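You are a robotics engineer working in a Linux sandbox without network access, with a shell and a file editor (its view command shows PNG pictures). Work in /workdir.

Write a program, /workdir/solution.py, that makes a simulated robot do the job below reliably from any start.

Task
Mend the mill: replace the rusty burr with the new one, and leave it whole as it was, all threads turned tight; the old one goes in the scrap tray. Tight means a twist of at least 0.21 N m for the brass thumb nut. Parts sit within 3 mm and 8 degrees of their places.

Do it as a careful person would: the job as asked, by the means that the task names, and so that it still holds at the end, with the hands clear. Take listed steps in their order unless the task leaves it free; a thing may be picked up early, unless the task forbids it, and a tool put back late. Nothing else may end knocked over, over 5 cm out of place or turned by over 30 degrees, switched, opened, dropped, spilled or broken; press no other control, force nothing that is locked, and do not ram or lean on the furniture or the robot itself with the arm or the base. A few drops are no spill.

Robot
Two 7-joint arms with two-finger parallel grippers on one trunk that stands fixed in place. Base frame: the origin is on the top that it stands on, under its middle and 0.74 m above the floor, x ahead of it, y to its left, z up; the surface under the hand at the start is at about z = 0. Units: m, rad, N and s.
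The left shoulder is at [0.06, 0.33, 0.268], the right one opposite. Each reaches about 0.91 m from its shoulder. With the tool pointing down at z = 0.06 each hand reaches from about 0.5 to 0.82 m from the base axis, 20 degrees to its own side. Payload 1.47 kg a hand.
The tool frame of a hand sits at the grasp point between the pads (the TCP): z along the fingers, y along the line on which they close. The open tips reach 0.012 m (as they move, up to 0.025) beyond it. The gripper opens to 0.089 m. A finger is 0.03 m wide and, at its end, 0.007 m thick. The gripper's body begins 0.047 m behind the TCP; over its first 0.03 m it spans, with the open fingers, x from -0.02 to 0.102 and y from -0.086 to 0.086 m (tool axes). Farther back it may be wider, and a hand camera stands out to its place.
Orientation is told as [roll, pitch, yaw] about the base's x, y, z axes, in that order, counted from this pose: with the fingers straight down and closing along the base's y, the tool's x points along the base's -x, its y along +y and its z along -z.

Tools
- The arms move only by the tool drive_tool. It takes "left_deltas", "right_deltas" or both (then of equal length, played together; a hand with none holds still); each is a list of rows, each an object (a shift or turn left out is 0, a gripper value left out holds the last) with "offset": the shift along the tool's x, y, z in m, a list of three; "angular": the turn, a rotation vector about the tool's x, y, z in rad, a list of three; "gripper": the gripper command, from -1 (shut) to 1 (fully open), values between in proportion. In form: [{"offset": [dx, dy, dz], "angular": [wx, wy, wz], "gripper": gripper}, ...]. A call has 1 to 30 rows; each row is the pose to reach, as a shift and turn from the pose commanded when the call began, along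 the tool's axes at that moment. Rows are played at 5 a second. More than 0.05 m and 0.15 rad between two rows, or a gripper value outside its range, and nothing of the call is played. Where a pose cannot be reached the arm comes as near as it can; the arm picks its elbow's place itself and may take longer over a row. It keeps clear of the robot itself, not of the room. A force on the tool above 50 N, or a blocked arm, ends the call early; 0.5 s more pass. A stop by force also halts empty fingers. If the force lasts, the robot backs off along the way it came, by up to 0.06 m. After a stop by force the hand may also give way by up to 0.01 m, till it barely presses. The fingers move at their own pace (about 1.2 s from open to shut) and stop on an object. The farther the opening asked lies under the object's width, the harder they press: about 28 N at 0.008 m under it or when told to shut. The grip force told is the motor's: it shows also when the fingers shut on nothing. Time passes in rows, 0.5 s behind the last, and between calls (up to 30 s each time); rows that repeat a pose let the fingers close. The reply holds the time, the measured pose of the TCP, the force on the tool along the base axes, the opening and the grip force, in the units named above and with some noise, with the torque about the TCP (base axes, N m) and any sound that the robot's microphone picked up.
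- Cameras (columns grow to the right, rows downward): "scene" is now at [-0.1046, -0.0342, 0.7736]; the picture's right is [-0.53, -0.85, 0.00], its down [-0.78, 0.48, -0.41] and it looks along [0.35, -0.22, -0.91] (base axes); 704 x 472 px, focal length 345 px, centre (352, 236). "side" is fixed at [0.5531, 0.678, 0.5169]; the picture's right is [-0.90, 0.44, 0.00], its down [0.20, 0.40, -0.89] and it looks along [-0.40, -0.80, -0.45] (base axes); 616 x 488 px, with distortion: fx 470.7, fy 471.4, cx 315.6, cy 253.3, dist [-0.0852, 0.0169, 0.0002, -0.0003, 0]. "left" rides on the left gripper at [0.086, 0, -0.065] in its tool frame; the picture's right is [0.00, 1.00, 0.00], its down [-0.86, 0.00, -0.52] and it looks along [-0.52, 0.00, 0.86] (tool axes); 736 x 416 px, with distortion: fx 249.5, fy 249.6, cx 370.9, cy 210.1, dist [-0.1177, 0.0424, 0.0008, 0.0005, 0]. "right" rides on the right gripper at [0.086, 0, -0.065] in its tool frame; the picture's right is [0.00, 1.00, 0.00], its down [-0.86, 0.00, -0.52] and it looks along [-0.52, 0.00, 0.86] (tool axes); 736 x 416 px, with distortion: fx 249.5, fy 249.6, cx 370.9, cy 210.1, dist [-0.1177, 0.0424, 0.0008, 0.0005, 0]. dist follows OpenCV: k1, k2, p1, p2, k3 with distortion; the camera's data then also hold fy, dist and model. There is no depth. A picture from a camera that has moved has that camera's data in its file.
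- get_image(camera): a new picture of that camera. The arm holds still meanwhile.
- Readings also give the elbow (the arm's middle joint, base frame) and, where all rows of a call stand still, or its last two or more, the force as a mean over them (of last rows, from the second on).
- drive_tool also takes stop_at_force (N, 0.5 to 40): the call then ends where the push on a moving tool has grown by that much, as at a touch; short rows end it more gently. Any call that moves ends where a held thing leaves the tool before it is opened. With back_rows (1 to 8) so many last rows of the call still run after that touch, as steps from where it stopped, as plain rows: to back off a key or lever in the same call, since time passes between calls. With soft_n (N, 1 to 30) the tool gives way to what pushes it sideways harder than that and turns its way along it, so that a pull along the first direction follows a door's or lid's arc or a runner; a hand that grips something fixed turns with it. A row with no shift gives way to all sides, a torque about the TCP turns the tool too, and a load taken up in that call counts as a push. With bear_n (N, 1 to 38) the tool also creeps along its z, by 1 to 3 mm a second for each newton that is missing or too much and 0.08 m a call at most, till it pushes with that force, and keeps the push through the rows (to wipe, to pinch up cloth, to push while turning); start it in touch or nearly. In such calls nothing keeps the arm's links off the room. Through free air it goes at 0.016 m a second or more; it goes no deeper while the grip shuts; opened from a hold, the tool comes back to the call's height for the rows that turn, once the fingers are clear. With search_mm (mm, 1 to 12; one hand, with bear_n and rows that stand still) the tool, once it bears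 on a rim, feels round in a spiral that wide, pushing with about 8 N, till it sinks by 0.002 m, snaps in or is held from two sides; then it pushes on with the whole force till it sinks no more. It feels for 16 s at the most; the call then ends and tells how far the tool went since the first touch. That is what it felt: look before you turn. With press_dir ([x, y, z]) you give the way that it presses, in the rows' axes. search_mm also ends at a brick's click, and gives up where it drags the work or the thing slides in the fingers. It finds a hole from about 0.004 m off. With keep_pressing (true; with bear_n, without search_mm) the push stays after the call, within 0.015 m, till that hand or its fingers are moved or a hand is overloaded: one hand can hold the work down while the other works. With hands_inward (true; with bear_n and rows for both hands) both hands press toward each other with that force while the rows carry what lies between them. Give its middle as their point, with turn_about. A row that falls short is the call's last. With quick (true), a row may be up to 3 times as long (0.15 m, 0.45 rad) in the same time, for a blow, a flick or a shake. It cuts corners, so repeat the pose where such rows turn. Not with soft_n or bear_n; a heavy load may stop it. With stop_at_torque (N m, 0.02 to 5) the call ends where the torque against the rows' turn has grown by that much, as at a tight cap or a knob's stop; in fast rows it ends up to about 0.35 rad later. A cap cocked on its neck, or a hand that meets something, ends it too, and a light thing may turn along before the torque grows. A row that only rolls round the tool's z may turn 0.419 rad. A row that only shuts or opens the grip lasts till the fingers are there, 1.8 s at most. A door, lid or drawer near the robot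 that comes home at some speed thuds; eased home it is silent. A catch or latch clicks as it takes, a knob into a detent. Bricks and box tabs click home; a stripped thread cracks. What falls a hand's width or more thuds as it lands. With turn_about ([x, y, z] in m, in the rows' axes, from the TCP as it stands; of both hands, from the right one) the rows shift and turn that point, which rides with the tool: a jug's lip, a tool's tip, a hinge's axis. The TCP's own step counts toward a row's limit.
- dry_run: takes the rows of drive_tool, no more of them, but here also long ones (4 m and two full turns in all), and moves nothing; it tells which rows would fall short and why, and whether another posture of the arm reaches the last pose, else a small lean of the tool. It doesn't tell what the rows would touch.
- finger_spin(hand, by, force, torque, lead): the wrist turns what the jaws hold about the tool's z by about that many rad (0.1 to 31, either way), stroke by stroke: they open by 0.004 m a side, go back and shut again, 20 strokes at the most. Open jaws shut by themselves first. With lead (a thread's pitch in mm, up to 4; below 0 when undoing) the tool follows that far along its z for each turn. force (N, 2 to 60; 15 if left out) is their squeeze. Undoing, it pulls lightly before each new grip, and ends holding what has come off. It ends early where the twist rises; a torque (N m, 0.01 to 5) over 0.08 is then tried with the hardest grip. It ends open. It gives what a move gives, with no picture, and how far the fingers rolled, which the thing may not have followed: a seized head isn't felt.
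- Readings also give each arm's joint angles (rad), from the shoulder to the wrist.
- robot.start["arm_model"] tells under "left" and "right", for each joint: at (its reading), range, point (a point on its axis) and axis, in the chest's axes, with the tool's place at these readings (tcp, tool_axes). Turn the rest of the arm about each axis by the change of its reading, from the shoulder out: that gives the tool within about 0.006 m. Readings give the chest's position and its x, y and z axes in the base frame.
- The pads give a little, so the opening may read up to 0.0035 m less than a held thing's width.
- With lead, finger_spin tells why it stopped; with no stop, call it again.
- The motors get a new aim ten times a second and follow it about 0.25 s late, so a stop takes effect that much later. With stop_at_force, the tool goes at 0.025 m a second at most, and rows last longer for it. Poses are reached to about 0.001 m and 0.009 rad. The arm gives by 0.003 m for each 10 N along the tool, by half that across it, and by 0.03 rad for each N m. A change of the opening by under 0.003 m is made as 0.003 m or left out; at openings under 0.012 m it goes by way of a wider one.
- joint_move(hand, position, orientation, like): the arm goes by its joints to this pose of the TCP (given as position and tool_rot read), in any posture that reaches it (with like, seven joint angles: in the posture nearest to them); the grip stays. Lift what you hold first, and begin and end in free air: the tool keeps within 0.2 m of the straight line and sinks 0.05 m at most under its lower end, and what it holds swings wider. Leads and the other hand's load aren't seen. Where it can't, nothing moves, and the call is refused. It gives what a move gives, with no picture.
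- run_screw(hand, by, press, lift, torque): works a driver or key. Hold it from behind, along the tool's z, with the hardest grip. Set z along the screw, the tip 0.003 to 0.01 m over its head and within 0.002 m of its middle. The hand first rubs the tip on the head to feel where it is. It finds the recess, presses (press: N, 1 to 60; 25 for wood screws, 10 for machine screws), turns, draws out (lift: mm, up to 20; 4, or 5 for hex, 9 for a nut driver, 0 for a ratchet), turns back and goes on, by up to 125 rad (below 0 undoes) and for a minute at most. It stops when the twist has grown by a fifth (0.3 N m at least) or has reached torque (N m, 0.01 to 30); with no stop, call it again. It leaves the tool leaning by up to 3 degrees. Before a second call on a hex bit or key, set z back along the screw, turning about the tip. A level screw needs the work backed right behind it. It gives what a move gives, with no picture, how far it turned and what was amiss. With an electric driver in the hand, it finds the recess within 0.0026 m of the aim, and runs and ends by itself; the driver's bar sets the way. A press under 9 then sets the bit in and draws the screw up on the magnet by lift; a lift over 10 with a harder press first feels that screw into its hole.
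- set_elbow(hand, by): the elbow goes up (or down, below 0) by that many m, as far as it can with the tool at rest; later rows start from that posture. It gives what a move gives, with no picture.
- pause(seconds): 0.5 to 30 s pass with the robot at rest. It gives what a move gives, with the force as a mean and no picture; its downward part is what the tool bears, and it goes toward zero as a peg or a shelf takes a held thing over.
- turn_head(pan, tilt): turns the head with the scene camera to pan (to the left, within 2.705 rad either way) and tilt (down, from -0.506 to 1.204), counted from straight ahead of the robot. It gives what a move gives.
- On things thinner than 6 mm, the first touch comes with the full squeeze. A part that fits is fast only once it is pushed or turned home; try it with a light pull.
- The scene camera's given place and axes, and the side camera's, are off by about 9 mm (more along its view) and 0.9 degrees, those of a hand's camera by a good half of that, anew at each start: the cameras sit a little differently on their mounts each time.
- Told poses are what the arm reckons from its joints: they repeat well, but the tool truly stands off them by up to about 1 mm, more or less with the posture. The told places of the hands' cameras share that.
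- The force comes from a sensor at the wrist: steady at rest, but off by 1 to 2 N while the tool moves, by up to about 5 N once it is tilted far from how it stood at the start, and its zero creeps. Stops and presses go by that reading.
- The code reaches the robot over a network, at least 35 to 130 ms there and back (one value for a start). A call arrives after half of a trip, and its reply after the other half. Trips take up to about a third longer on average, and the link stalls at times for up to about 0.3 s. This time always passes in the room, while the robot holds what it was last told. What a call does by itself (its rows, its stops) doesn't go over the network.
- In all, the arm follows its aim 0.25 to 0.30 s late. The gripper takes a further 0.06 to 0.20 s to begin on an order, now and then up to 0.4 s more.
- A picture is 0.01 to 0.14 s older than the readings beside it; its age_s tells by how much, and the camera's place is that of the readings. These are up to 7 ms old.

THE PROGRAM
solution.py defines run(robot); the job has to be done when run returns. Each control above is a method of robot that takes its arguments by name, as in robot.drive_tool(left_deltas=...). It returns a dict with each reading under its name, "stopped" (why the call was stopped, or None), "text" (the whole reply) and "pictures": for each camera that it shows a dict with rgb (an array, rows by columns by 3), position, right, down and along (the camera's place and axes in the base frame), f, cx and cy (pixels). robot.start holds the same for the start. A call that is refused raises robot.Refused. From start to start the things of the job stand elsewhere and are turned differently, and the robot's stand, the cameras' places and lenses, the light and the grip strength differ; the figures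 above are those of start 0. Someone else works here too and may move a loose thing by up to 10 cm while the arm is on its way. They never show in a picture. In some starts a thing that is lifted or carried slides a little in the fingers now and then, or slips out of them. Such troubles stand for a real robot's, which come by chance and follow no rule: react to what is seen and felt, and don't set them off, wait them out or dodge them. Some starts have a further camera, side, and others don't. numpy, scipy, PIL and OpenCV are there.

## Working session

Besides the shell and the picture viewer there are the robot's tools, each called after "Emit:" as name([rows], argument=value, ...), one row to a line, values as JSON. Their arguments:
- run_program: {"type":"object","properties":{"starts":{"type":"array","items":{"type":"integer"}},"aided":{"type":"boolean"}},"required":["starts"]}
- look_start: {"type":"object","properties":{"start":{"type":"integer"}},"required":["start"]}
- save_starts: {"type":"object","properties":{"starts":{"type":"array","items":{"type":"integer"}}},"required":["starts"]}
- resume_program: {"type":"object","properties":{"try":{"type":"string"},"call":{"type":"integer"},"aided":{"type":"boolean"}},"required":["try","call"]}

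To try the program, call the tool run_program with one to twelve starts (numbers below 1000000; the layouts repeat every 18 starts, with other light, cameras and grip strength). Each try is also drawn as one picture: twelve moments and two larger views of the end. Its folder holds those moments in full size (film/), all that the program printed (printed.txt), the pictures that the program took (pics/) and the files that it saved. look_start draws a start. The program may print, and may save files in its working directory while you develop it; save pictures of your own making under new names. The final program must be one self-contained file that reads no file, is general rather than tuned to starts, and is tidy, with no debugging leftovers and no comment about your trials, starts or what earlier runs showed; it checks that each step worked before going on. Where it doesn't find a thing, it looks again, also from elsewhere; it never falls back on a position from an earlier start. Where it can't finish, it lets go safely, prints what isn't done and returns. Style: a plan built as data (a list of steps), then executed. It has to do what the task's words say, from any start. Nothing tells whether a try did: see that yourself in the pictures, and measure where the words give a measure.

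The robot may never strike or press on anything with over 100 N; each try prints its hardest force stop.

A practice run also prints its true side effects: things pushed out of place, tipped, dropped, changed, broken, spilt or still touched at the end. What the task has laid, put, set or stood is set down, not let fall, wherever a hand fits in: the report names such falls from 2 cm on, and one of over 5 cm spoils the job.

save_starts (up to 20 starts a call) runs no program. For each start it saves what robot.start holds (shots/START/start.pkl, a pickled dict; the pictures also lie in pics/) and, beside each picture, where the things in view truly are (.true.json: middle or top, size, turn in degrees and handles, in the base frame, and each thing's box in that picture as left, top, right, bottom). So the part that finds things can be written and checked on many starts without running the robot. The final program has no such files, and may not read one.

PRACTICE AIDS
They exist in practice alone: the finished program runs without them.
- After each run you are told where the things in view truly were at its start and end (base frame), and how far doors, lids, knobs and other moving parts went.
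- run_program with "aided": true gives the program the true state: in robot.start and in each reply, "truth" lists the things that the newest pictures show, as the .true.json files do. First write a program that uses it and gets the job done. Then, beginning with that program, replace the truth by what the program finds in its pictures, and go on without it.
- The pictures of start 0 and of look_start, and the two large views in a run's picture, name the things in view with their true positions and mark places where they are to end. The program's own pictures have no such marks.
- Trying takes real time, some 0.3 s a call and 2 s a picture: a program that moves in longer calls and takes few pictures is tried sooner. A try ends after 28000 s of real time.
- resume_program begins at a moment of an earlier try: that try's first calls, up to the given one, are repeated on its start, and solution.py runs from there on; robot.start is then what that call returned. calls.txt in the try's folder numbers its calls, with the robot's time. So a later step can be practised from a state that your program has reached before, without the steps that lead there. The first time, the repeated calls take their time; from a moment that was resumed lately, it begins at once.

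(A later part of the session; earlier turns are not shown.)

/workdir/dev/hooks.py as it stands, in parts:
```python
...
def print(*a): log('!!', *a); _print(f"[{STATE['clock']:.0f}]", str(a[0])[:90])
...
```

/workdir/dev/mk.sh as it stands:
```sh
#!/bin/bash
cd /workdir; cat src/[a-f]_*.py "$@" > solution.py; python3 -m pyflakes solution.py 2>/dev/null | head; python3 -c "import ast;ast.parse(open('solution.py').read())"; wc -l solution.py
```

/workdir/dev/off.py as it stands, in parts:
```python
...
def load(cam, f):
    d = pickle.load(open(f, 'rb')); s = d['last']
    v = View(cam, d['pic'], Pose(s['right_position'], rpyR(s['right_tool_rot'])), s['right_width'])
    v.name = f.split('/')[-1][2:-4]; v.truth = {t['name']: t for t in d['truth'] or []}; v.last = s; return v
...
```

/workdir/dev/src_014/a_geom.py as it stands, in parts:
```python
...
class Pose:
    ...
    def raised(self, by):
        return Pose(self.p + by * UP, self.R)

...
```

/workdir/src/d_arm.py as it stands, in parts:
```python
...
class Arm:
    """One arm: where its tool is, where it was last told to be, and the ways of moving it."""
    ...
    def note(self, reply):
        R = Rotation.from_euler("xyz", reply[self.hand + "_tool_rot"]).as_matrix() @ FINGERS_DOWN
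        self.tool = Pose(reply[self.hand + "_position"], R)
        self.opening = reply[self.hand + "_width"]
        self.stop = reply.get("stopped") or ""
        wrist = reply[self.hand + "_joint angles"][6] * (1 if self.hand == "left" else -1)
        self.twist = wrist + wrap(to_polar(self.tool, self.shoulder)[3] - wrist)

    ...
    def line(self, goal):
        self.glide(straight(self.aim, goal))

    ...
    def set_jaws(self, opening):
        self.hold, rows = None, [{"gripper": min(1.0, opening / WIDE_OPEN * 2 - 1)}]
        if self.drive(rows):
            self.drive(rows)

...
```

```bash
cd /workdir && ls runs/015_start26 | grep -v pkl; tail -20 runs/015_start26/printed.txt | cut -c1-400; for d in runs/015_start*; do echo $d; sed -n '/== tighten/,$p' $d/log.txt | grep -E 'track mill|S [0-9]+: the torque' | cut -c1-135; done
```

```text
calls.txt
film
film.png
log.txt
pics
printed.txt
solution.py
[506] The mill is mended.
t=506 pics=34 cpu=32 mem=304
runs/015_start19
[404]     track mill (293,73,0) y-88 t0 err(-0.3,0.8,0.0,-0.1,0.0) credit 0.73 0.2s
[408]     track mill (293,73,0) y-88 t0 err(-0.1,0.8,0.0,-0.1,0.0) credit 0.74 0.2s
[500]   #258 roll/30 p(293.6,72.2,180.9) tw1.97 ln(0.00,0.01) F(-0.4,-0.1,0.0) Tz-0.11 w29.7 q3=0.6 S 8: the torque grew by the amount 
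[513]   #263 roll/30 p(293.1,72.9,180.2) tw0.55 ln(0.00,-0.00) F(-1.1,0.3,0.1) Tz-0.16 w28.8 q3=0.5 S 25: the torque grew by the amount
[518]   #268 roll/30 p(292.8,72.9,181.4) tw0.99 ln(0.00,-0.00) F(-0.9,-0.3,0.1) Tz-0.13 w29.1 q3=0.6 S 3: the torque grew by the amount
[523]     track mill (293,73,0) y-88 t0 err(0.2,1.6,0.0,-0.5,0.0) credit 0.73 0.2s
[523]     track mill (293,73,0) y-89 t0 err(0.2,1.6,0.0,-0.6,0.0) credit 0.74 0.2s
runs/015_start20
[339]     track mill (382,-267,0) y-76 t0 err(0.2,0.5,-0.0,-0.0,0.0) credit 0.76 0.2s
[343]     track mill (382,-267,0) y-76 t0 err(0.0,0.3,-0.0,0.1,0.0) credit 0.71 0.2s
[439]   #217 roll/16 p(381.7,-267.0,180.6) tw-2.67 ln(0.00,0.00) F(-0.1,0.5,0.2) Tz-0.11 w29.1 q3=0.2 S 16: the torque grew by the amou
[451]   #222 roll/30 p(381.6,-267.6,180.5) tw0.74 ln(0.01,0.00) F(1.0,0.7,-0.1) Tz-0.19 w28.8 q3=-0.3 S 15: the torque grew by the amou
[461]   #227 roll/30 p(381.7,-267.1,180.6) tw0.68 ln(0.00,0.00) F(-0.4,0.3,0.3) Tz-0.32 w28.8 q3=-0.3 S 19: the torque grew by the amou
[465]     track mill (382,-266,0) y-76 t0 err(0.2,0.6,-0.0,0.0,0.0) credit 0.76 0.2s
[465]     track mill (382,-266,0) y-76 t0 err(0.1,0.7,-0.0,-0.1,0.0) credit 0.73 0.2s
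runs/015_start21
[365]     track mill (188,16,0) y-92 t0 err(0.4,-0.0,-0.0,0.3,0.0) credit 0.75 0.2s
[370]     track mill (189,16,0) y-92 t0 err(0.5,-0.3,-0.0,0.2,0.0) credit 0.77 0.2s
[466]   #228 roll/16 p(188.4,14.3,180.3) tw-2.69 ln(-0.00,0.01) F(0.2,-0.4,0.2) Tz0.02 w29.7 q3=0.9 S 16: the torque grew by the amount
[479]   #233 roll/30 p(188.2,15.0,180.6) tw0.79 ln(0.00,0.00) F(-0.4,0.1,0.2) Tz0.05 w29.7 q3=0.4 S 13: the torque grew by the amount a
[485]   #238 roll/30 p(188.0,14.9,180.5) tw0.95 ln(0.00,0.00) F(-1.0,0.7,0.1) Tz-0.21 w28.8 q3=0.4 S 4: the torque grew by the amount a
[489]     track mill (189,14,0) y-94 t0 err(0.6,0.1,-0.0,0.1,0.0) credit 0.78 0.2s
[489]     track mill (189,14,0) y-94 t0 err(0.6,0.2,-0.0,-0.0,0.0) credit 0.76 0.2s
runs/015_start23
[375]     track mill (314,-210,0) y-142 t0 err(0.6,0.1,0.0,-0.1,0.0) credit 0.77 0.2s
[379]     track mill (314,-210,0) y-142 t0 err(0.6,-0.0,0.0,-0.1,0.0) credit 0.73 0.2s
[469]   #242 roll/16 p(312.7,-210.5,180.1) tw-2.66 ln(0.00,0.01) F(1.6,-0.1,-0.3) Tz-0.1 w28.7 q3=0.7 S 16: the torque grew by the amou
[479]   #247 roll/30 p(312.8,-209.7,181.1) tw0.87 ln(0.00,-0.00) F(-0.3,-0.3,0.3) Tz0.07 w28.7 q3=-0.1 S 8: the torque grew by the amou
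[486]   #252 roll/30 p(312.9,-209.5,180.5) tw0.88 ln(0.00,-0.00) F(-0.3,-0.2,0.7) Tz-0.17 w28.7 q3=-0.1 S 8: the torque grew by the amo
[490]     track mill (313,-210,0) y-142 t0 err(0.4,0.2,0.0,-0.3,0.0) credit 0.74 0.2s
[490]     track mill (313,-210,0) y-142 t0 err(0.3,0.2,0.0,-0.5,0.0) credit 0.75 0.2s
runs/015_start24
[408]     track mill (319,-195,0) y-101 t0 err(-0.3,-0.1,0.0,-0.5,0.0) credit 0.69 0.2s
[413]     track mill (319,-195,0) y-102 t0 err(0.2,-0.3,0.0,-0.5,0.0) credit 0.65 0.2s
[500]   #265 roll/16 p(319.2,-195.1,179.9) tw-2.68 ln(0.01,0.01) F(0.4,-0.4,-0.2) Tz-0.01 w29.6 q3=0.9 S 16: the torque grew by the amo
[511]   #270 roll/30 p(318.4,-196.2,180.5) tw0.80 ln(0.00,0.00) F(-0.5,-0.1,-0.1) Tz-0.16 w29.6 q3=0.3 S 12: the torque grew by the amo
[516]   #275 roll/30 p(318.4,-195.5,181.3) tw0.98 ln(-0.00,0.01) F(-2.0,-0.1,0.6) Tz-0.14 w29.2 q3=0.3 S 3: the torque grew by the amou
[521]     track mill (319,-196,0) y-100 t0 err(0.6,-0.3,0.0,0.5,0.0) credit 0.65 0.2s
[521]     track mill (318,-196,0) y-101 t0 err(0.5,-0.3,-0.0,0.3,0.0) credit 0.64 0.2s
runs/015_start25
[394]     track mill (309,-103,0) y-75 t0 err(0.1,0.9,-0.0,-0.2,0.0) credit 0.70 0.1s
[399]     track mill (309,-103,0) y-75 t0 err(0.4,0.8,-0.0,-0.2,0.0) credit 0.69 0.2s
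[484]   #248 roll/16 p(309.2,-103.2,180.9) tw-2.62 ln(-0.00,0.00) F(1.8,0.9,0.0) Tz-0.07 w28.9 q3=0.9 S 16: the torque grew by the amou
[496]   #253 roll/30 p(309.1,-103.1,181.5) tw0.85 ln(-0.00,0.00) F(-0.5,0.1,0.2) Tz0.04 w29.3 q3=0.2 S 9: the torque grew by the amount
[502]   #258 roll/30 p(308.9,-103.1,180.9) tw0.90 ln(-0.00,0.00) F(-0.8,0.5,0.2) Tz0.01 w28.9 q3=0.2 S 7: the torque grew by the amount
[507]     track mill (309,-103,0) y-75 t0 err(1.2,0.9,-0.0,-0.3,0.0) credit 0.69 0.2s
[507]     track mill (309,-103,0) y-75 t0 err(1.3,1.0,-0.0,-0.4,0.0) credit 0.71 0.2s
runs/015_start26
[370]     track mill (118,-130,0) y-101 t0 err(0.3,0.7,-0.0,0.4,0.0) credit 0.69 0.2s
[374]     track mill (118,-131,0) y-101 t0 err(0.4,0.3,-0.0,0.5,0.0) credit 0.68 0.2s
[480]   #234 roll/30 p(116.5,-129.7,181.4) tw2.44 ln(0.00,0.01) F(-0.6,0.7,0.2) Tz-0.11 w30.0 q3=-0.5 S 3: the torque grew by the amoun
[491]   #239 roll/30 p(117.9,-130.0,181.0) tw0.77 ln(0.00,0.00) F(-0.3,0.1,0.1) Tz-0.09 w29.1 q3=-0.1 S 13: the torque grew by the amou
[499]   #244 roll/30 p(117.5,-130.4,180.5) tw0.83 ln(-0.00,-0.00) F(-0.4,0.3,0.2) Tz-0.27 w28.8 q3=-0.1 S 11: the torque grew by the am
[503]     track mill (118,-129,0) y-107 t0 err(-0.4,0.6,-0.0,0.4,0.0) credit 0.66 0.2s
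[503]     track mill (118,-129,0) y-107 t0 err(-0.2,0.5,-0.0,0.3,0.0) credit 0.66 0.2s
runs/015_start27
[406]     track mill (216,-236,0) y-57 t0 err(-0.7,0.2,-0.0,0.1,0.0) credit 0.75 0.2s
[411]     track mill (217,-236,0) y-57 t0 err(-0.3,-0.1,-0.0,0.3,0.0) credit 0.72 0.2s
[503]   #252 roll/16 p(216.5,-236.8,180.0) tw-2.69 ln(-0.00,0.00) F(0.1,0.2,-0.6) Tz0.01 w29.6 q3=0.6 S 16: the torque grew by the amou
[517]   #257 roll/30 p(216.5,-236.2,180.3) tw0.64 ln(-0.00,0.00) F(0.2,0.8,-0.5) Tz-0.16 w28.9 q3=-0.1 S 20: the torque grew by the amo
[522]   #262 roll/30 p(216.4,-236.2,181.1) tw0.97 ln(0.00,0.00) F(0.0,0.1,-0.8) Tz-0.04 w29.6 q3=-0.1 S 3: the torque grew by the amoun
[527]     track mill (216,-237,0) y-57 t0 err(0.4,0.3,-0.0,0.5,0.0) credit 0.72 0.2s
[527]     track mill (216,-237,0) y-58 t0 err(0.4,0.2,-0.0,0.4,0.0) credit 0.72 0.2s
runs/015_start28
[408]     track mill (220,-151,0) y-85 t0 err(0.1,-0.1,-0.0,0.3,0.0) credit 0.74 0.2s
[412]     track mill (220,-151,0) y-85 t0 err(-0.2,-0.1,-0.0,0.4,0.0) credit 0.71 0.2s
[502]   #248 roll/16 p(220.1,-152.7,180.3) tw-2.67 ln(-0.00,0.00) F(0.2,0.7,-0.1) Tz-0.13 w29.5 q3=0.8 S 16: the torque grew by the amo
[513]   #253 roll/30 p(220.1,-151.7,180.9) tw0.82 ln(-0.00,-0.00) F(0.2,0.6,0.1) Tz-0.12 w29.5 q3=0.2 S 11: the torque grew by the amou
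[519]   #258 roll/30 p(219.9,-150.6,180.8) tw0.97 ln(-0.00,0.00) F(-0.5,0.4,-0.1) Tz-0.25 w28.8 q3=0.1 S 3: the torque grew by the amou
[523]     track mill (220,-151,0) y-85 t0 err(0.4,0.5,-0.0,-0.3,0.0) credit 0.66 0.2s
[523]     track mill (220,-151,0) y-85 t0 err(0.4,0.6,-0.0,-0.3,0.0) credit 0.67 0.2s
runs/015_start30
[383]     track mill (251,68,0) y-48 t0 err(-0.0,0.7,-0.0,-0.2,0.0) credit 0.68 0.2s
[387]     track mill (251,67,0) y-48 t0 err(-0.0,0.3,-0.0,-0.3,0.0) credit 0.70 0.2s
[476]   #230 roll/16 p(251.2,67.5,180.7) tw-2.65 ln(0.00,0.00) F(0.4,-0.5,0.4) Tz-0.14 w29.2 q3=0.6 S 16: the torque grew by the amount
[486]   #235 roll/30 p(250.9,67.5,181.2) tw0.82 ln(-0.00,0.00) F(-0.7,0.2,0.2) Tz-0.21 w29.2 q3=0.5 S 11: the torque grew by the amount
[494]   #240 roll/30 p(250.7,67.9,181.0) tw0.86 ln(-0.00,-0.00) F(0.0,0.8,-0.4) Tz0.06 w28.8 q3=0.5 S 9: the torque grew by the amount 
[499]     track mill (251,67,0) y-48 t0 err(0.1,0.1,-0.0,-0.5,0.0) credit 0.68 0.2s
[499]     track mill (251,67,0) y-49 t0 err(0.1,0.1,-0.0,-0.6,0.0) credit 0.69 0.2s
runs/015_start31
[406]     track mill (214,-30,0) y-98 t0 err(-0.1,-0.7,0.0,-0.2,0.0) credit 0.74 0.2s
[411]     track mill (214,-29,0) y-98 t0 err(-0.1,-0.3,0.0,-0.1,0.0) credit 0.73 0.2s
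[503]   #256 roll/16 p(213.1,-29.0,180.1) tw-2.68 ln(0.01,0.00) F(-0.4,-0.7,-0.1) Tz-0.17 w29.5 q3=0.9 S 16: the torque grew by the amo
[514]   #261 roll/30 p(212.9,-29.3,181.3) tw0.83 ln(-0.00,0.00) F(-0.2,0.4,-0.1) Tz-0.02 w29.5 q3=0.3 S 10: the torque grew by the amou
[520]   #266 roll/30 p(212.8,-29.5,180.3) tw0.99 ln(-0.00,0.00) F(-0.9,0.4,-0.3) Tz-0.34 w28.8 q3=0.3 S 3: the torque grew by the amoun
[524]     track mill (213,-30,0) y-99 t0 err(0.1,0.4,0.0,0.2,0.0) credit 0.73 0.2s
[524]     track mill (213,-29,0) y-99 t0 err(-0.1,0.8,0.0,0.2,0.0) credit 0.72 0.2s
runs/015_start33
[383]     track mill (229,60,0) y-105 t0 err(0.4,0.4,0.0,-0.3,0.0) credit 0.67 0.2s
[387]     track mill (229,60,0) y-105 t0 err(0.3,0.5,0.0,-0.4,0.0) credit 0.68 0.2s
[479]   #233 roll/30 p(229.0,60.4,181.3) tw2.49 ln(0.00,0.00) F(-0.7,0.8,0.6) Tz-0.09 w29.3 q3=0.4 S 4: the torque grew by the amount a
[493]   #238 roll/30 p(229.2,60.4,180.5) tw0.64 ln(0.00,0.00) F(-0.6,-0.3,0.7) Tz-0.02 w28.9 q3=0.5 S 20: the torque grew by the amount
[498]   #243 roll/30 p(229.2,60.5,180.5) tw0.99 ln(0.00,0.00) F(-0.2,0.5,0.1) Tz-0.15 w29.6 q3=0.5 S 3: the torque grew by the amount a
[503]     track mill (229,61,0) y-105 t0 err(-0.3,-0.3,0.0,-0.2,0.0) credit 0.67 0.2s
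[503]     track mill (229,61,0) y-105 t0 err(-0.4,-0.3,0.0,-0.2,0.0) credit 0.69 0.2s
```

```bash
cd /workdir && tail -16 runs/015_start20/calls.txt | cut -c1-150; tail -22 runs/015_start20/log.txt | cut -c1-150; tail -22 runs/015_start26/calls.txt | cut -c1-120; cat dev/ed.py
```

```text
218 440.4 s drive_tool
219 443.0 s drive_tool
220 443.8 s drive_tool
221 445.2 s drive_tool
222 451.4 s drive_tool
223 452.6 s drive_tool
224 453.4 s drive_tool
225 454.2 s drive_tool
226 455.6 s drive_tool
227 461.0 s drive_tool
228 462.1 s drive_tool
229 463.1 s drive_tool
230 465.0 s drive_tool
231 465.0 s get_image
232 465.4 s get_image
233 467.1 s drive_tool
[443]   #219 roll/10 p(381.9,-267.3,180.7) tw1.01 ln(0.00,0.00) F(0.6,0.0,-0.3) Tz0.0 w40.3 q3=-0.4 
[444]   #220 line/1 p(382.0,-267.3,180.6) tw1.01 ln(0.00,0.00) F(0.5,0.0,-0.3) Tz0.01 w40.3 q3=-0.4 
[445]   #221 set_jaws/1 p(381.9,-267.2,180.6) tw1.01 ln(0.00,0.00) F(0.2,-0.1,-0.1) Tz-0.01 w29.1 q3=-0.4 
[451]   #222 roll/30 p(381.6,-267.6,180.5) tw0.74 ln(0.01,0.00) F(1.0,0.7,-0.1) Tz-0.19 w28.8 q3=-0.3 S 15: the torque grew by the amount asked; the c
[453]   #223 set_jaws/1 p(381.6,-267.6,180.5) tw0.74 ln(0.01,0.00) F(0.3,-0.2,-0.2) Tz0.01 w40.0 q3=-0.3 
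[453]   #224 roll/1 p(381.5,-267.4,180.2) tw1.01 ln(0.00,0.00) F(0.5,-0.1,-0.2) Tz0.0 w40.0 q3=-0.4 
[454]   #225 line/1 p(382.9,-267.2,181.3) tw1.02 ln(-0.00,-0.00) F(0.2,-0.1,-0.3) Tz0.01 w40.0 q3=-0.4 
[456]   #226 set_jaws/1 p(382.1,-267.0,181.1) tw1.01 ln(-0.00,-0.00) F(0.1,-0.1,0.0) Tz0.01 w30.1 q3=-0.4 
[461]   #227 roll/30 p(381.7,-267.1,180.6) tw0.68 ln(0.00,0.00) F(-0.4,0.3,0.3) Tz-0.32 w28.8 q3=-0.3 S 19: the torque grew by the amount asked; the c
[462]   #228 set_jaws/1 p(381.7,-267.1,180.5) tw0.69 ln(0.00,0.00) F(0.4,-0.2,-0.1) Tz0.01 w49.9 q3=-0.3 
[463]   #229 line/2 p(381.0,-267.3,240.1) tw0.69 ln(0.00,0.00) F(0.4,0.0,-0.3) Tz0.01 w49.9 q3=-0.3 
[463] == inspect
[465]   #230 go/6 p(382.5,-267.5,240.0) tw0.01 ln(-0.00,0.00) F(0.3,-0.2,-0.1) Tz0.01 w49.9 q3=-0.2 
[465]   #231 pic 33 confirm
[465]     track mill (382,-266,0) y-76 t0 err(0.2,0.6,-0.0,0.0,0.0) credit 0.76 0.2s
[465]     track crank (382,-266,140) y-73 t1 err(-0.1,0.6,0.1,0.1,0.8) credit 0.67 0.2s
[465]   #232 pic 34 confirm
[465]     track mill (382,-266,0) y-76 t0 err(0.1,0.7,-0.0,-0.1,0.0) credit 0.73 0.2s
[465]     track thumb nut (382,-266,154) y-21 t0 err(0.0,0.5,0.5,0.0,0.0) credit 0.67 0.0s
[465] == withdraw
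[467]   #233 go/4 p(381.9,-267.2,380.0) tw0.01 ln(-0.00,0.00) F(0.4,-0.1,-0.4) Tz0.01 w49.9 q3=-0.2 
[467] !! The mill is mended.
229 471.1 s drive_tool
230 473.1 s drive_tool
231 476.6 s drive_tool
232 477.4 s drive_tool
233 478.9 s drive_tool
234 480.4 s drive_tool
235 481.5 s drive_tool
236 483.0 s drive_tool
237 483.9 s drive_tool
238 485.4 s drive_tool
239 491.1 s drive_tool
240 492.4 s drive_tool
241 493.3 s drive_tool
242 494.2 s drive_tool
243 495.4 s drive_tool
244 498.9 s drive_tool
245 500.2 s drive_tool
246 501.3 s drive_tool
247 503.4 s drive_tool
248 503.5 s get_image
249 504.0 s get_image
250 506.0 s drive_tool
def edit(p, *pairs):
    p='/workdir/src/'+p if '/' not in p else p
    s=open(p).read()
    for a,b in pairs:
        if isinstance(a,tuple):
            i=s.index(a[0]); j=s.index(a[1],i) if a[1] else len(s); s=s[:i]+b+s[j:]
        else:
            assert s.count(a)==1,(p,a,s.count(a)); s=s.replace(a,b)
    open(p,'w').write(s)
```

```bash
cd /workdir && cat > dev/e12.py <<'EOF'


def run(robot):
    arm = Arm(robot, "right")
    arm.set_jaws(0)
    t0 = arm.twist
    out = []
    for k in range(26):
        row = {"angular": [0, 0, 0.012]}
        r = robot.drive_tool(right_deltas=[row] * 4)
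        arm.note(r)
        out.append(f"{t0 - arm.twist:.3f}:{r['right_torque'][2]:.2f}")
    print(" ".join(out))
    arm.aim = arm.tool
    arm.set_jaws(0.04)
    arm.set_jaws(0)
    t0 = arm.twist
    r = robot.drive_tool(right_deltas=[{}] * 5, bear_n=10); arm.note(r)
    print('bear', r['right_force'], r['right_torque'], r['right_position'])
    r = robot.drive_tool(right_deltas=[{"angular": [0, 0, 0.015 * k]} for k in range(1, 21)], bear_n=10, stop_at_torque=0.3); arm.note(r)
    print(r['text'][:600], t0 - arm.twist)
    arm.aim = arm.tool
    arm.set_jaws(0.05)
    arm.line(arm.aim.raised(0.06))
EOF
dev/mk.sh dev/e12.py
```

```text
1563 solution.py
```

Emit:
resume_program(try="015_start20", call=228)

```text
start 20: the program ran to its end; ended at 512 s after 33 calls; force stops 0; side effects: none; picture: runs/016_start20/film.png
truly, at the start (base frame, m): coffee mill middle [0.383, -0.267, 0.083], turned -77.0 degrees; new burr middle [0.249, -0.294, 0.029], turned 53.0 degrees; mill crank middle [0.392, -0.305, 0.161], turned -77.0 degrees; brass thumb nut middle [0.383, -0.267, 0.162], turned -77.0 degrees; rusty burr middle [0.383, -0.267, 0.123], turned -77.0 degrees; scrap top [0.34, -0.49, 0.004], turned -90.0 degrees; leaflet middle [0.587, 0.058, 0.133], turned -103.0 degrees; scrap tray middle [0.34, -0.49, 0.013], turned -90.0 degrees
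truly, at the end (base frame, m): coffee mill middle [0.382, -0.267, 0.083], turned -76.0 degrees; new burr middle [0.382, -0.266, 0.123], turned -14.0 degrees; mill crank middle [0.393, -0.303, 0.161], turned -73.0 degrees; brass thumb nut middle [0.382, -0.267, 0.162], turned -90.0 degrees; rusty burr middle [0.342, -0.49, 0.033], turned -97.0 degrees; scrap top [0.34, -0.49, 0.004], turned -90.0 degrees; scrap tray middle [0.34, -0.49, 0.013], turned -90.0 degrees; leaflet middle [0.587, 0.058, 0.133], turned -103.0 degrees
0.002:0.29 0.009:0.29 0.030:0.25 0.039:0.30 0.046:0.25 0.063:0.28 0.072:0.24 0.081:0.39 0.098:0.50 0.106:0.53 0.123:0.51 0.130:0.32 0.148:0.30 0.156:0.29 0.169:0.43 0.181:0.19 0.193:0.36 0.212:0.23 0.221:0.26 0.232:0.36 0.242:0.25 0.253:0.35 0.270:0.15 0.281:0.16 0.293:0.04 0.305:0.31
bear [-4.5, -1.4, 8.9] [0.06, 0.14, 0.0] [0.382, -0.2668, 0.1802]
clock: 509.2
left_position: [0.3041, 0.5043, 0.4396]
left_tool_rot: [0.0, 0.0, 1.562]
left_force: [-0.4, 0.4, 0.0]
left_torque: [-0.08, -0.06, 0.0]
left_width: 0.0888
left_gripper_force: 0.1
left_joint angles: [0.035, -0.586, -0.394, 1.899, -0.22, 1.787, -1.927]
left_elbow: [-0.061, 0.355, 0.539]
right_position: [0.3821, -0.2668, 0.1786]
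right_tool_rot: [-0.005, 0.0, -2.859]
right_force: [-2.6, -0.2, 7.7]
right_torque: [0.03, 0.15, 0.31]
right_width: 0.0291
right_gripper_force: 27.9
right_joint angles: [0.417, -0.436, -0.216, 2.601, -0.105, 0.972, -0.003]
right_elbow: [-0.006, -0.372, 0.555]
r 0.28593632415303183
```

```bash
cd /workdir && ls runs/016_start20 runs/015_start20 | head -30; grep -v '^$' runs/016_start20/printed.txt | tail -5 | cut -c1-300; cat dev/off.py | head -40; ls -d /workdir/* 
```

```text
runs/015_start20:
calls.txt
film
film.png
log.txt
pics
printed.txt
solution.py
state_inspect.pkl
state_lay_aside.pkl
state_park_left_arm.pkl
state_scrap.pkl
state_seat_burr.pkl
state_seat_crank.pkl
state_start_nut.pkl
state_survey.pkl
state_tighten.pkl
state_withdraw.pkl
x_001_views_from.pkl
x_002_views_from.pkl
x_003_views_from.pkl
x_004_survey.pkl
x_005_survey.pkl
x_006_survey.pkl
x_007_confirm.pkl
x_008_confirm.pkl
x_009_set_down.pkl
x_010_confirm.pkl
x_011_confirm.pkl
x_012_confirm.pkl
right_width: 0.0291
right_gripper_force: 27.9
right_joint angles: [0.417, -0.436, -0.216, 2.601, -0.105, 0.972, -0.003]
right_elbow: [-0.006, -0.372, 0.555]
r 0.28593632415303183
import glob, pickle, os, time, sys
for f in sorted(glob.glob('/workdir/src/[a-f]_*.py')): exec(compile(open(f).read(), f, 'exec'))
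np.set_printoptions(precision=1, suppress=True, linewidth=200)
TN = {NUT: 'brass thumb nut', CRANK: 'mill crank', OLD_BURR: 'rusty burr', NEW_BURR: 'new burr', MILL: 'coffee mill', TRAY: 'scrap tray'}
def rpyR(r): return Rotation.from_euler('xyz', r).as_matrix() @ FINGERS_DOWN
def load(cam, f):
    d = pickle.load(open(f, 'rb')); s = d['last']
    v = View(cam, d['pic'], Pose(s['right_position'], rpyR(s['right_tool_rot'])), s['right_width'])
    v.name = f.split('/')[-1][2:-4]; v.truth = {t['name']: t for t in d['truth'] or []}; v.last = s; return v
def files(run, *tags): return [f for t in tags for f in sorted(glob.glob(f'/workdir/runs/{run}/x_*{t}.pkl'))]
def true(v, th):
    t = v.truth.get(TN[th])
    if not t: return None
    R = turn(math.radians(t['yaw']) * UP); return Pose(np.array(t['centre']) - R @ MID[th], R)
MID = {NUT: (0, 0, 0.0085), CRANK: (0.038, 0, 0.021), OLD_BURR: (0, 0, 0.0285), NEW_BURR: (0, 0, 0.0285), MILL: (0, 0, 0.083), TRAY: (0, 0, 0.0125)}
def err(ps, v, th):
    t = v.truth[TN[th]]
    return np.r_[(ps.to_world(MID[th]) - t['centre']) * 1000, math.degrees(wrap(ps.yaw - math.radians(t['yaw']), th.period)) if th.period else 0, math.degrees(ps.tilt) - t['tilt']]
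def draw(v, bodies, ctr=None, half=75, sc=2.5, mask=True, txt=''):
    c = v.project(bodies[0][1].to_world(bodies[0][0].middle) if ctr is None else ctr); x0 = int(np.clip(c[0] - half, 0, 736 - 2 * half)); y0 = int(np.clip(c[1] - half, 0, 416 - 2 * half))
    im = 255 * (v.rgb / 255) ** 0.7
    if mask: im[..., 2] += 50 * (1 - v.clear())
    im = cv2.resize(im[y0:y0 + 2 * half, x0:x0 + 2 * half].clip(0, 255).astype(np.uint8), None, fx=sc, fy=sc, interpolation=cv2.INTER_CUBIC)
    for i, b in enumerate(bodies):
        for u in (v.outline(*b, bodies[:i] + bodies[i + 1:])[1] - (x0, y0) + 0.5) * sc - 0.5: cv2.circle(im, tuple(np.round(u * 8).astype(int).clip(-9999, 99999)), 7, (0, 255, 0), -1, cv2.LINE_AA, 3)
    cv2.putText(im, v.name + ' ' + txt, (4, 14), 0, 0.45, (255, 255, 0)); return im[:, :, ::-1]
def sheet(ims, cols, out='/workdir/v/m.png'):
    ims = list(ims)
    while len(ims) % cols: ims.append(ims[0] * 0)
    cv2.imwrite(out, np.vstack([np.hstack(ims[i:i + cols]) for i in range(0, len(ims), cols)]))
STARTS = [0, 1, 2, 3, 5, 8, 9, 10, 12, 13, 15, 16]
def whole(m): return [(MILL.shape, m), (CRANK.shape, m.raised(0.14)), (NUT.shape, m.raised(0.154))]
def cams():
    out = {}
    for s, (p, R, t, mp, my) in pickle.load(open('/workdir/dev/cams.pkl', 'rb')).items():
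        c = Camera(); c.mount = Pose(p, R); c.table = t; out[s] = c, standing(*mp, my)
    return out
BY = {t.name: t for t in TN}
def state(run, step='survey'):
    d = pickle.load(open(f'/workdir/runs/{run}/state_{step}.pkl', 'rb')); c = Camera(); c.mount = Pose(*d['mount']); c.table = d['table']
/workdir/dev
/workdir/pics
/workdir/runs
/workdir/shots
/workdir/solution.py
/workdir/src
/workdir/start0
/workdir/v
```

```bash
cd /workdir && export OMP_NUM_THREADS=1 && python3 - <<'EOF'
import pickle,glob
for f in sorted(glob.glob('runs/015_start20/x_03[2-4]*.pkl')):
    d=pickle.load(open(f,'rb'))
    print(f,[ (t['name'],t['yaw'],t['centre']) for t in d['truth'] if 'nut' in t['name'] or 'mill' in t['name']])
print(d['truth'][0])
for t in d['truth']: print(t)
EOF
```

```text
runs/015_start20/x_032_confirm.pkl [('coffee mill', -76.0, [0.382, -0.267, 0.083]), ('mill crank', -74.0, [0.393, -0.305, 0.158]), ('brass thumb nut', -20.0, [0.382, -0.267, 0.169])]
runs/015_start20/x_033_confirm.pkl [('coffee mill', -76.0, [0.382, -0.267, 0.083]), ('mill crank', -73.0, [0.393, -0.303, 0.161]), ('brass thumb nut', -84.0, [0.382, -0.267, 0.162])]
runs/015_start20/x_034_confirm.pkl [('coffee mill', -76.0, [0.382, -0.267, 0.083]), ('mill crank', -73.0, [0.393, -0.303, 0.161]), ('brass thumb nut', -84.0, [0.382, -0.267, 0.162])]
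{'name': 'coffee mill', 'centre': [0.382, -0.267, 0.083], 'size': [0.132, 0.132, 0.165], 'yaw': -76.0, 'tilt': 0, 'foot_top_z': [0.0, 0.165]}
{'name': 'coffee mill', 'centre': [0.382, -0.267, 0.083], 'size': [0.132, 0.132, 0.165], 'yaw': -76.0, 'tilt': 0, 'foot_top_z': [0.0, 0.165]}
{'name': 'new burr', 'centre': [0.382, -0.266, 0.123], 'size': [0.042, 0.042, 0.057], 'yaw': -14.0, 'tilt': 0, 'foot_top_z': [0.094, 0.151]}
{'name': 'mill crank', 'centre': [0.393, -0.303, 0.161], 'size': [0.106, 0.033, 0.042], 'yaw': -73.0, 'tilt': 0, 'foot_top_z': [0.14, 0.182]}
{'name': 'brass thumb nut', 'centre': [0.382, -0.267, 0.162], 'size': [0.03, 0.03, 0.017], 'yaw': -84.0, 'tilt': 0, 'foot_top_z': [0.154, 0.171]}
{'name': 'rusty burr', 'centre': [0.342, -0.49, 0.033], 'size': [0.042, 0.042, 0.057], 'yaw': -97.0, 'tilt': 0, 'foot_top_z': [0.004, 0.061]}
{'name': 'scrap', 'top': [0.34, -0.49, 0.004], 'size': [0.114, 0.094], 'yaw': -90.0}
{'name': 'scrap tray', 'centre': [0.34, -0.49, 0.013], 'size': [0.12, 0.1, 0.025], 'yaw': -90.0, 'tilt': 0, 'foot_top_z': [0.0, 0.025]}
{'name': 'leaflet', 'centre': [0.587, 0.058, 0.133], 'size': [0.42, 0.193, 0.265], 'yaw': -103.0, 'tilt': 0, 'foot_top_z': [0.0, 0.265]}
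```

```bash
cd /workdir && export OMP_NUM_THREADS=1 && python3 - <<'EOF'
import pickle,glob
for r in sorted(glob.glob('runs/01[345]_start*')):
    fs=sorted(glob.glob(r+'/x_*.pkl'))
    if not fs: continue
    out=[]
    for f in (fs[3],fs[-1]):
        t={t['name']:t for t in pickle.load(open(f,'rb'))['truth'] or []}
        if 'brass thumb nut' in t and 'coffee mill' in t:
            out.append((t['coffee mill']['yaw'], (t['brass thumb nut']['yaw']-t['coffee mill']['yaw']+180)%360-180, t['brass thumb nut']['centre'][2], (t['mill crank']['yaw']-t['coffee mill']['yaw']+180)%360-180))
    print(r,out)
EOF
```

```text
runs/013_start0 [(-47.0, 0.0, 0.162, 0.0), (-47.0, -55.0, 0.162, -3.0)]
runs/013_start15 [(-105.0, 0.0, 0.162, 0.0), (-105.0, -161.0, 0.009, -170.0)]
runs/013_start3 [(-92.0, 0.0, 0.162, 0.0), (-92.0, 125.0, 0.162, -9.0)]
runs/013_start9 [(-61.0, 0.0, 0.162, 0.0), (-60.0, -102.0, 0.163, 0.0)]
runs/014_start0 [(-47.0, 0.0, 0.162, 0.0), (-46.0, -2.0, 0.162, 1.0)]
runs/014_start1 [(-88.0, 0.0, 0.162, 0.0), (-88.0, -21.0, 0.162, 0.0)]
runs/014_start11 [(-68.0, 0.0, 0.162, 0.0), (-67.0, -25.0, 0.162, -1.0)]
runs/014_start14 [(-72.0, 0.0, 0.162, 0.0), (-72.0, 8.0, 0.162, -1.0)]
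runs/014_start15 [(-105.0, 0.0, 0.162, 0.0), (-106.0, -9.0, 0.162, 2.0)]
runs/014_start17 [(-45.0, 0.0, 0.162, 0.0), (-45.0, -35.0, 0.162, 2.0)]
runs/014_start3 [(-92.0, 0.0, 0.162, 0.0), (-91.0, 62.0, 0.013, 1.0)]
runs/014_start4 [(-41.0, 0.0, 0.162, 0.0), (-40.0, 43.0, 0.162, -2.0)]
runs/015_start19 [(-88.0, 0.0, 0.162, 0.0), (-88.0, -107.0, 0.162, 0.0)]
runs/015_start20 [(-77.0, 0.0, 0.162, 0.0), (-76.0, -8.0, 0.162, 3.0)]
runs/015_start21 [(-92.0, 0.0, 0.162, 0.0), (-94.0, -67.0, 0.162, -1.0)]
runs/015_start23 [(-142.0, 0.0, 0.162, 0.0), (-142.0, -68.0, 0.162, -2.0)]
runs/015_start24 [(-103.0, 0.0, 0.162, 0.0), (-101.0, -42.0, 0.162, 0.0)]
runs/015_start25 [(-75.0, 0.0, 0.162, 0.0), (-75.0, -57.0, 0.162, -2.0)]
runs/015_start26 [(-100.0, 0.0, 0.162, 0.0), (-107.0, -57.0, 0.162, 3.0)]
runs/015_start27 [(-61.0, 0.0, 0.162, 0.0), (-58.0, -72.0, 0.162, -1.0)]
runs/015_start28 [(-85.0, 0.0, 0.162, 0.0), (-85.0, -67.0, 0.162, -2.0)]
runs/015_start30 [(-48.0, 0.0, 0.162, 0.0), (-48.0, -64.0, 0.162, 1.0)]
runs/015_start31 [(-98.0, 0.0, 0.162, 0.0), (-99.0, -66.0, 0.162, 2.0)]
runs/015_start33 [(-105.0, 0.0, 0.162, 0.0), (-105.0, -79.0, 0.162, 0.0)]
```

```bash
cd /workdir && cat > dev/e12.py <<'EOF'


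def run(robot):
    arm = Arm(robot, "right")
    t0 = arm.twist
    out = []
    for k in range(30):
        row = {"angular": [0, 0, 0.02]}
        r = robot.drive_tool(right_deltas=[row] * 3)
        arm.note(r)
        out.append(f"{t0 - arm.twist:.3f}:{r['right_torque'][2]:.2f}")
        if k % 3 == 2:
            t = {t['name']: t['yaw'] for t in robot.get_image(camera='right')['truth']}
            out.append(f"[{t.get('coffee mill')} {t.get('brass thumb nut')} {t.get('mill crank')}]")
    print(" ".join(out))
    print(r['text'][-700:])
    arm.aim = arm.tool
    arm.set_jaws(0.05)
    arm.line(arm.aim.raised(0.06))
EOF
dev/mk.sh dev/e12.py
```

```text
1558 solution.py
```

Emit:
resume_program(try="015_start26", call=238, aided=true)

```text
start 26: the program ran to its end; ended at 530 s after 42 calls; force stops 0; side effects: none; picture: runs/017_start26/film.png
truly, at the start (base frame, m): coffee mill middle [0.118, -0.13, 0.083], turned -100.0 degrees; new burr middle [0.25, -0.256, 0.029], turned 115.0 degrees; mill crank middle [0.111, -0.168, 0.161], turned -100.0 degrees; brass thumb nut middle [0.118, -0.13, 0.162], turned -100.0 degrees; rusty burr middle [0.118, -0.13, 0.123], turned -100.0 degrees; scrap top [0.24, -0.39, 0.004], turned -90.0 degrees; scrap tray middle [0.24, -0.39, 0.013], turned -90.0 degrees
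truly, at the end (base frame, m): coffee mill middle [0.117, -0.129, 0.083], turned -106.0 degrees; new burr middle [0.117, -0.129, 0.123], turned 135.0 degrees; mill crank middle [0.108, -0.166, 0.161], turned -104.0 degrees; brass thumb nut middle [0.117, -0.129, 0.162], turned -167.0 degrees; rusty burr middle [0.24, -0.39, 0.033], turned -175.0 degrees; scrap top [0.24, -0.39, 0.004], turned -90.0 degrees; scrap tray middle [0.24, -0.39, 0.013], turned -90.0 degrees
0.014:0.13 0.035:0.13 0.056:0.14 [-106.0 -152.0 -104.0] 0.074:0.16 0.096:0.19 0.114:0.19 [-106.0 -156.0 -104.0] 0.133:0.20 0.158:0.20 0.172:0.27 [-106.0 -159.0 -104.0] 0.197:0.22 0.207:0.18 0.229:0.15 [-106.0 -162.0 -104.0] 0.247:0.31 0.268:0.39 0.288:0.37 [-106.0 -165.0 -104.0] 0.312:0.35 0.330:0.32 0.351:0.35 [-106.0 -166.0 -104.0] 0.369:0.31 0.394:0.33 0.412:0.32 [-106.0 -167.0 -104.0] 0.433:0.21 0.450:0.31 0.476:0.28 [-106.0 -167.0 -104.0] 0.495:0.22 0.515:0.25 0.536:0.23 [-106.0 -167.0 -104.0] 0.556:0.20 0.578:0.15 0.599:0.20 [-106.0 -167.0 -104.0]
7, -0.22]
left_torque: [-0.01, 0.04, -0.01]
left_width: 0.0888
left_gripper_force: 0.0
left_joint angles: [0.014, -0.583, -0.382, 1.902, -0.211, 1.784, -1.939]
left_elbow: [-0.061, 0.3509, 0.539]
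right_position: [0.1173, -0.1303, 0.1805]
right_tool_rot: [0.0, -0.004, -1.449]
right_force: [-0.2, 0.7, -3.3]
right_mean force: [-0.23, 0.54, -3.13]
right_torque: [0.0, -0.1, 0.2]
right_width: 0.0297
right_gripper_force: 28.3
right_joint angles: [1.306, -0.986, -0.012, 2.911, -0.012, 1.222, -0.389]
right_elbow: [0.004, -0.5379, 0.4729]
right joints allow a turn about the tool's z of: [3.491, -3.84]
chest position: [0.0, 0.0001, 0.2681]
chest axes: [[1.0, 0.0, 0.0], [0.0, 1.0, 0.0], [0.0, 0.0, 1.0]]
```

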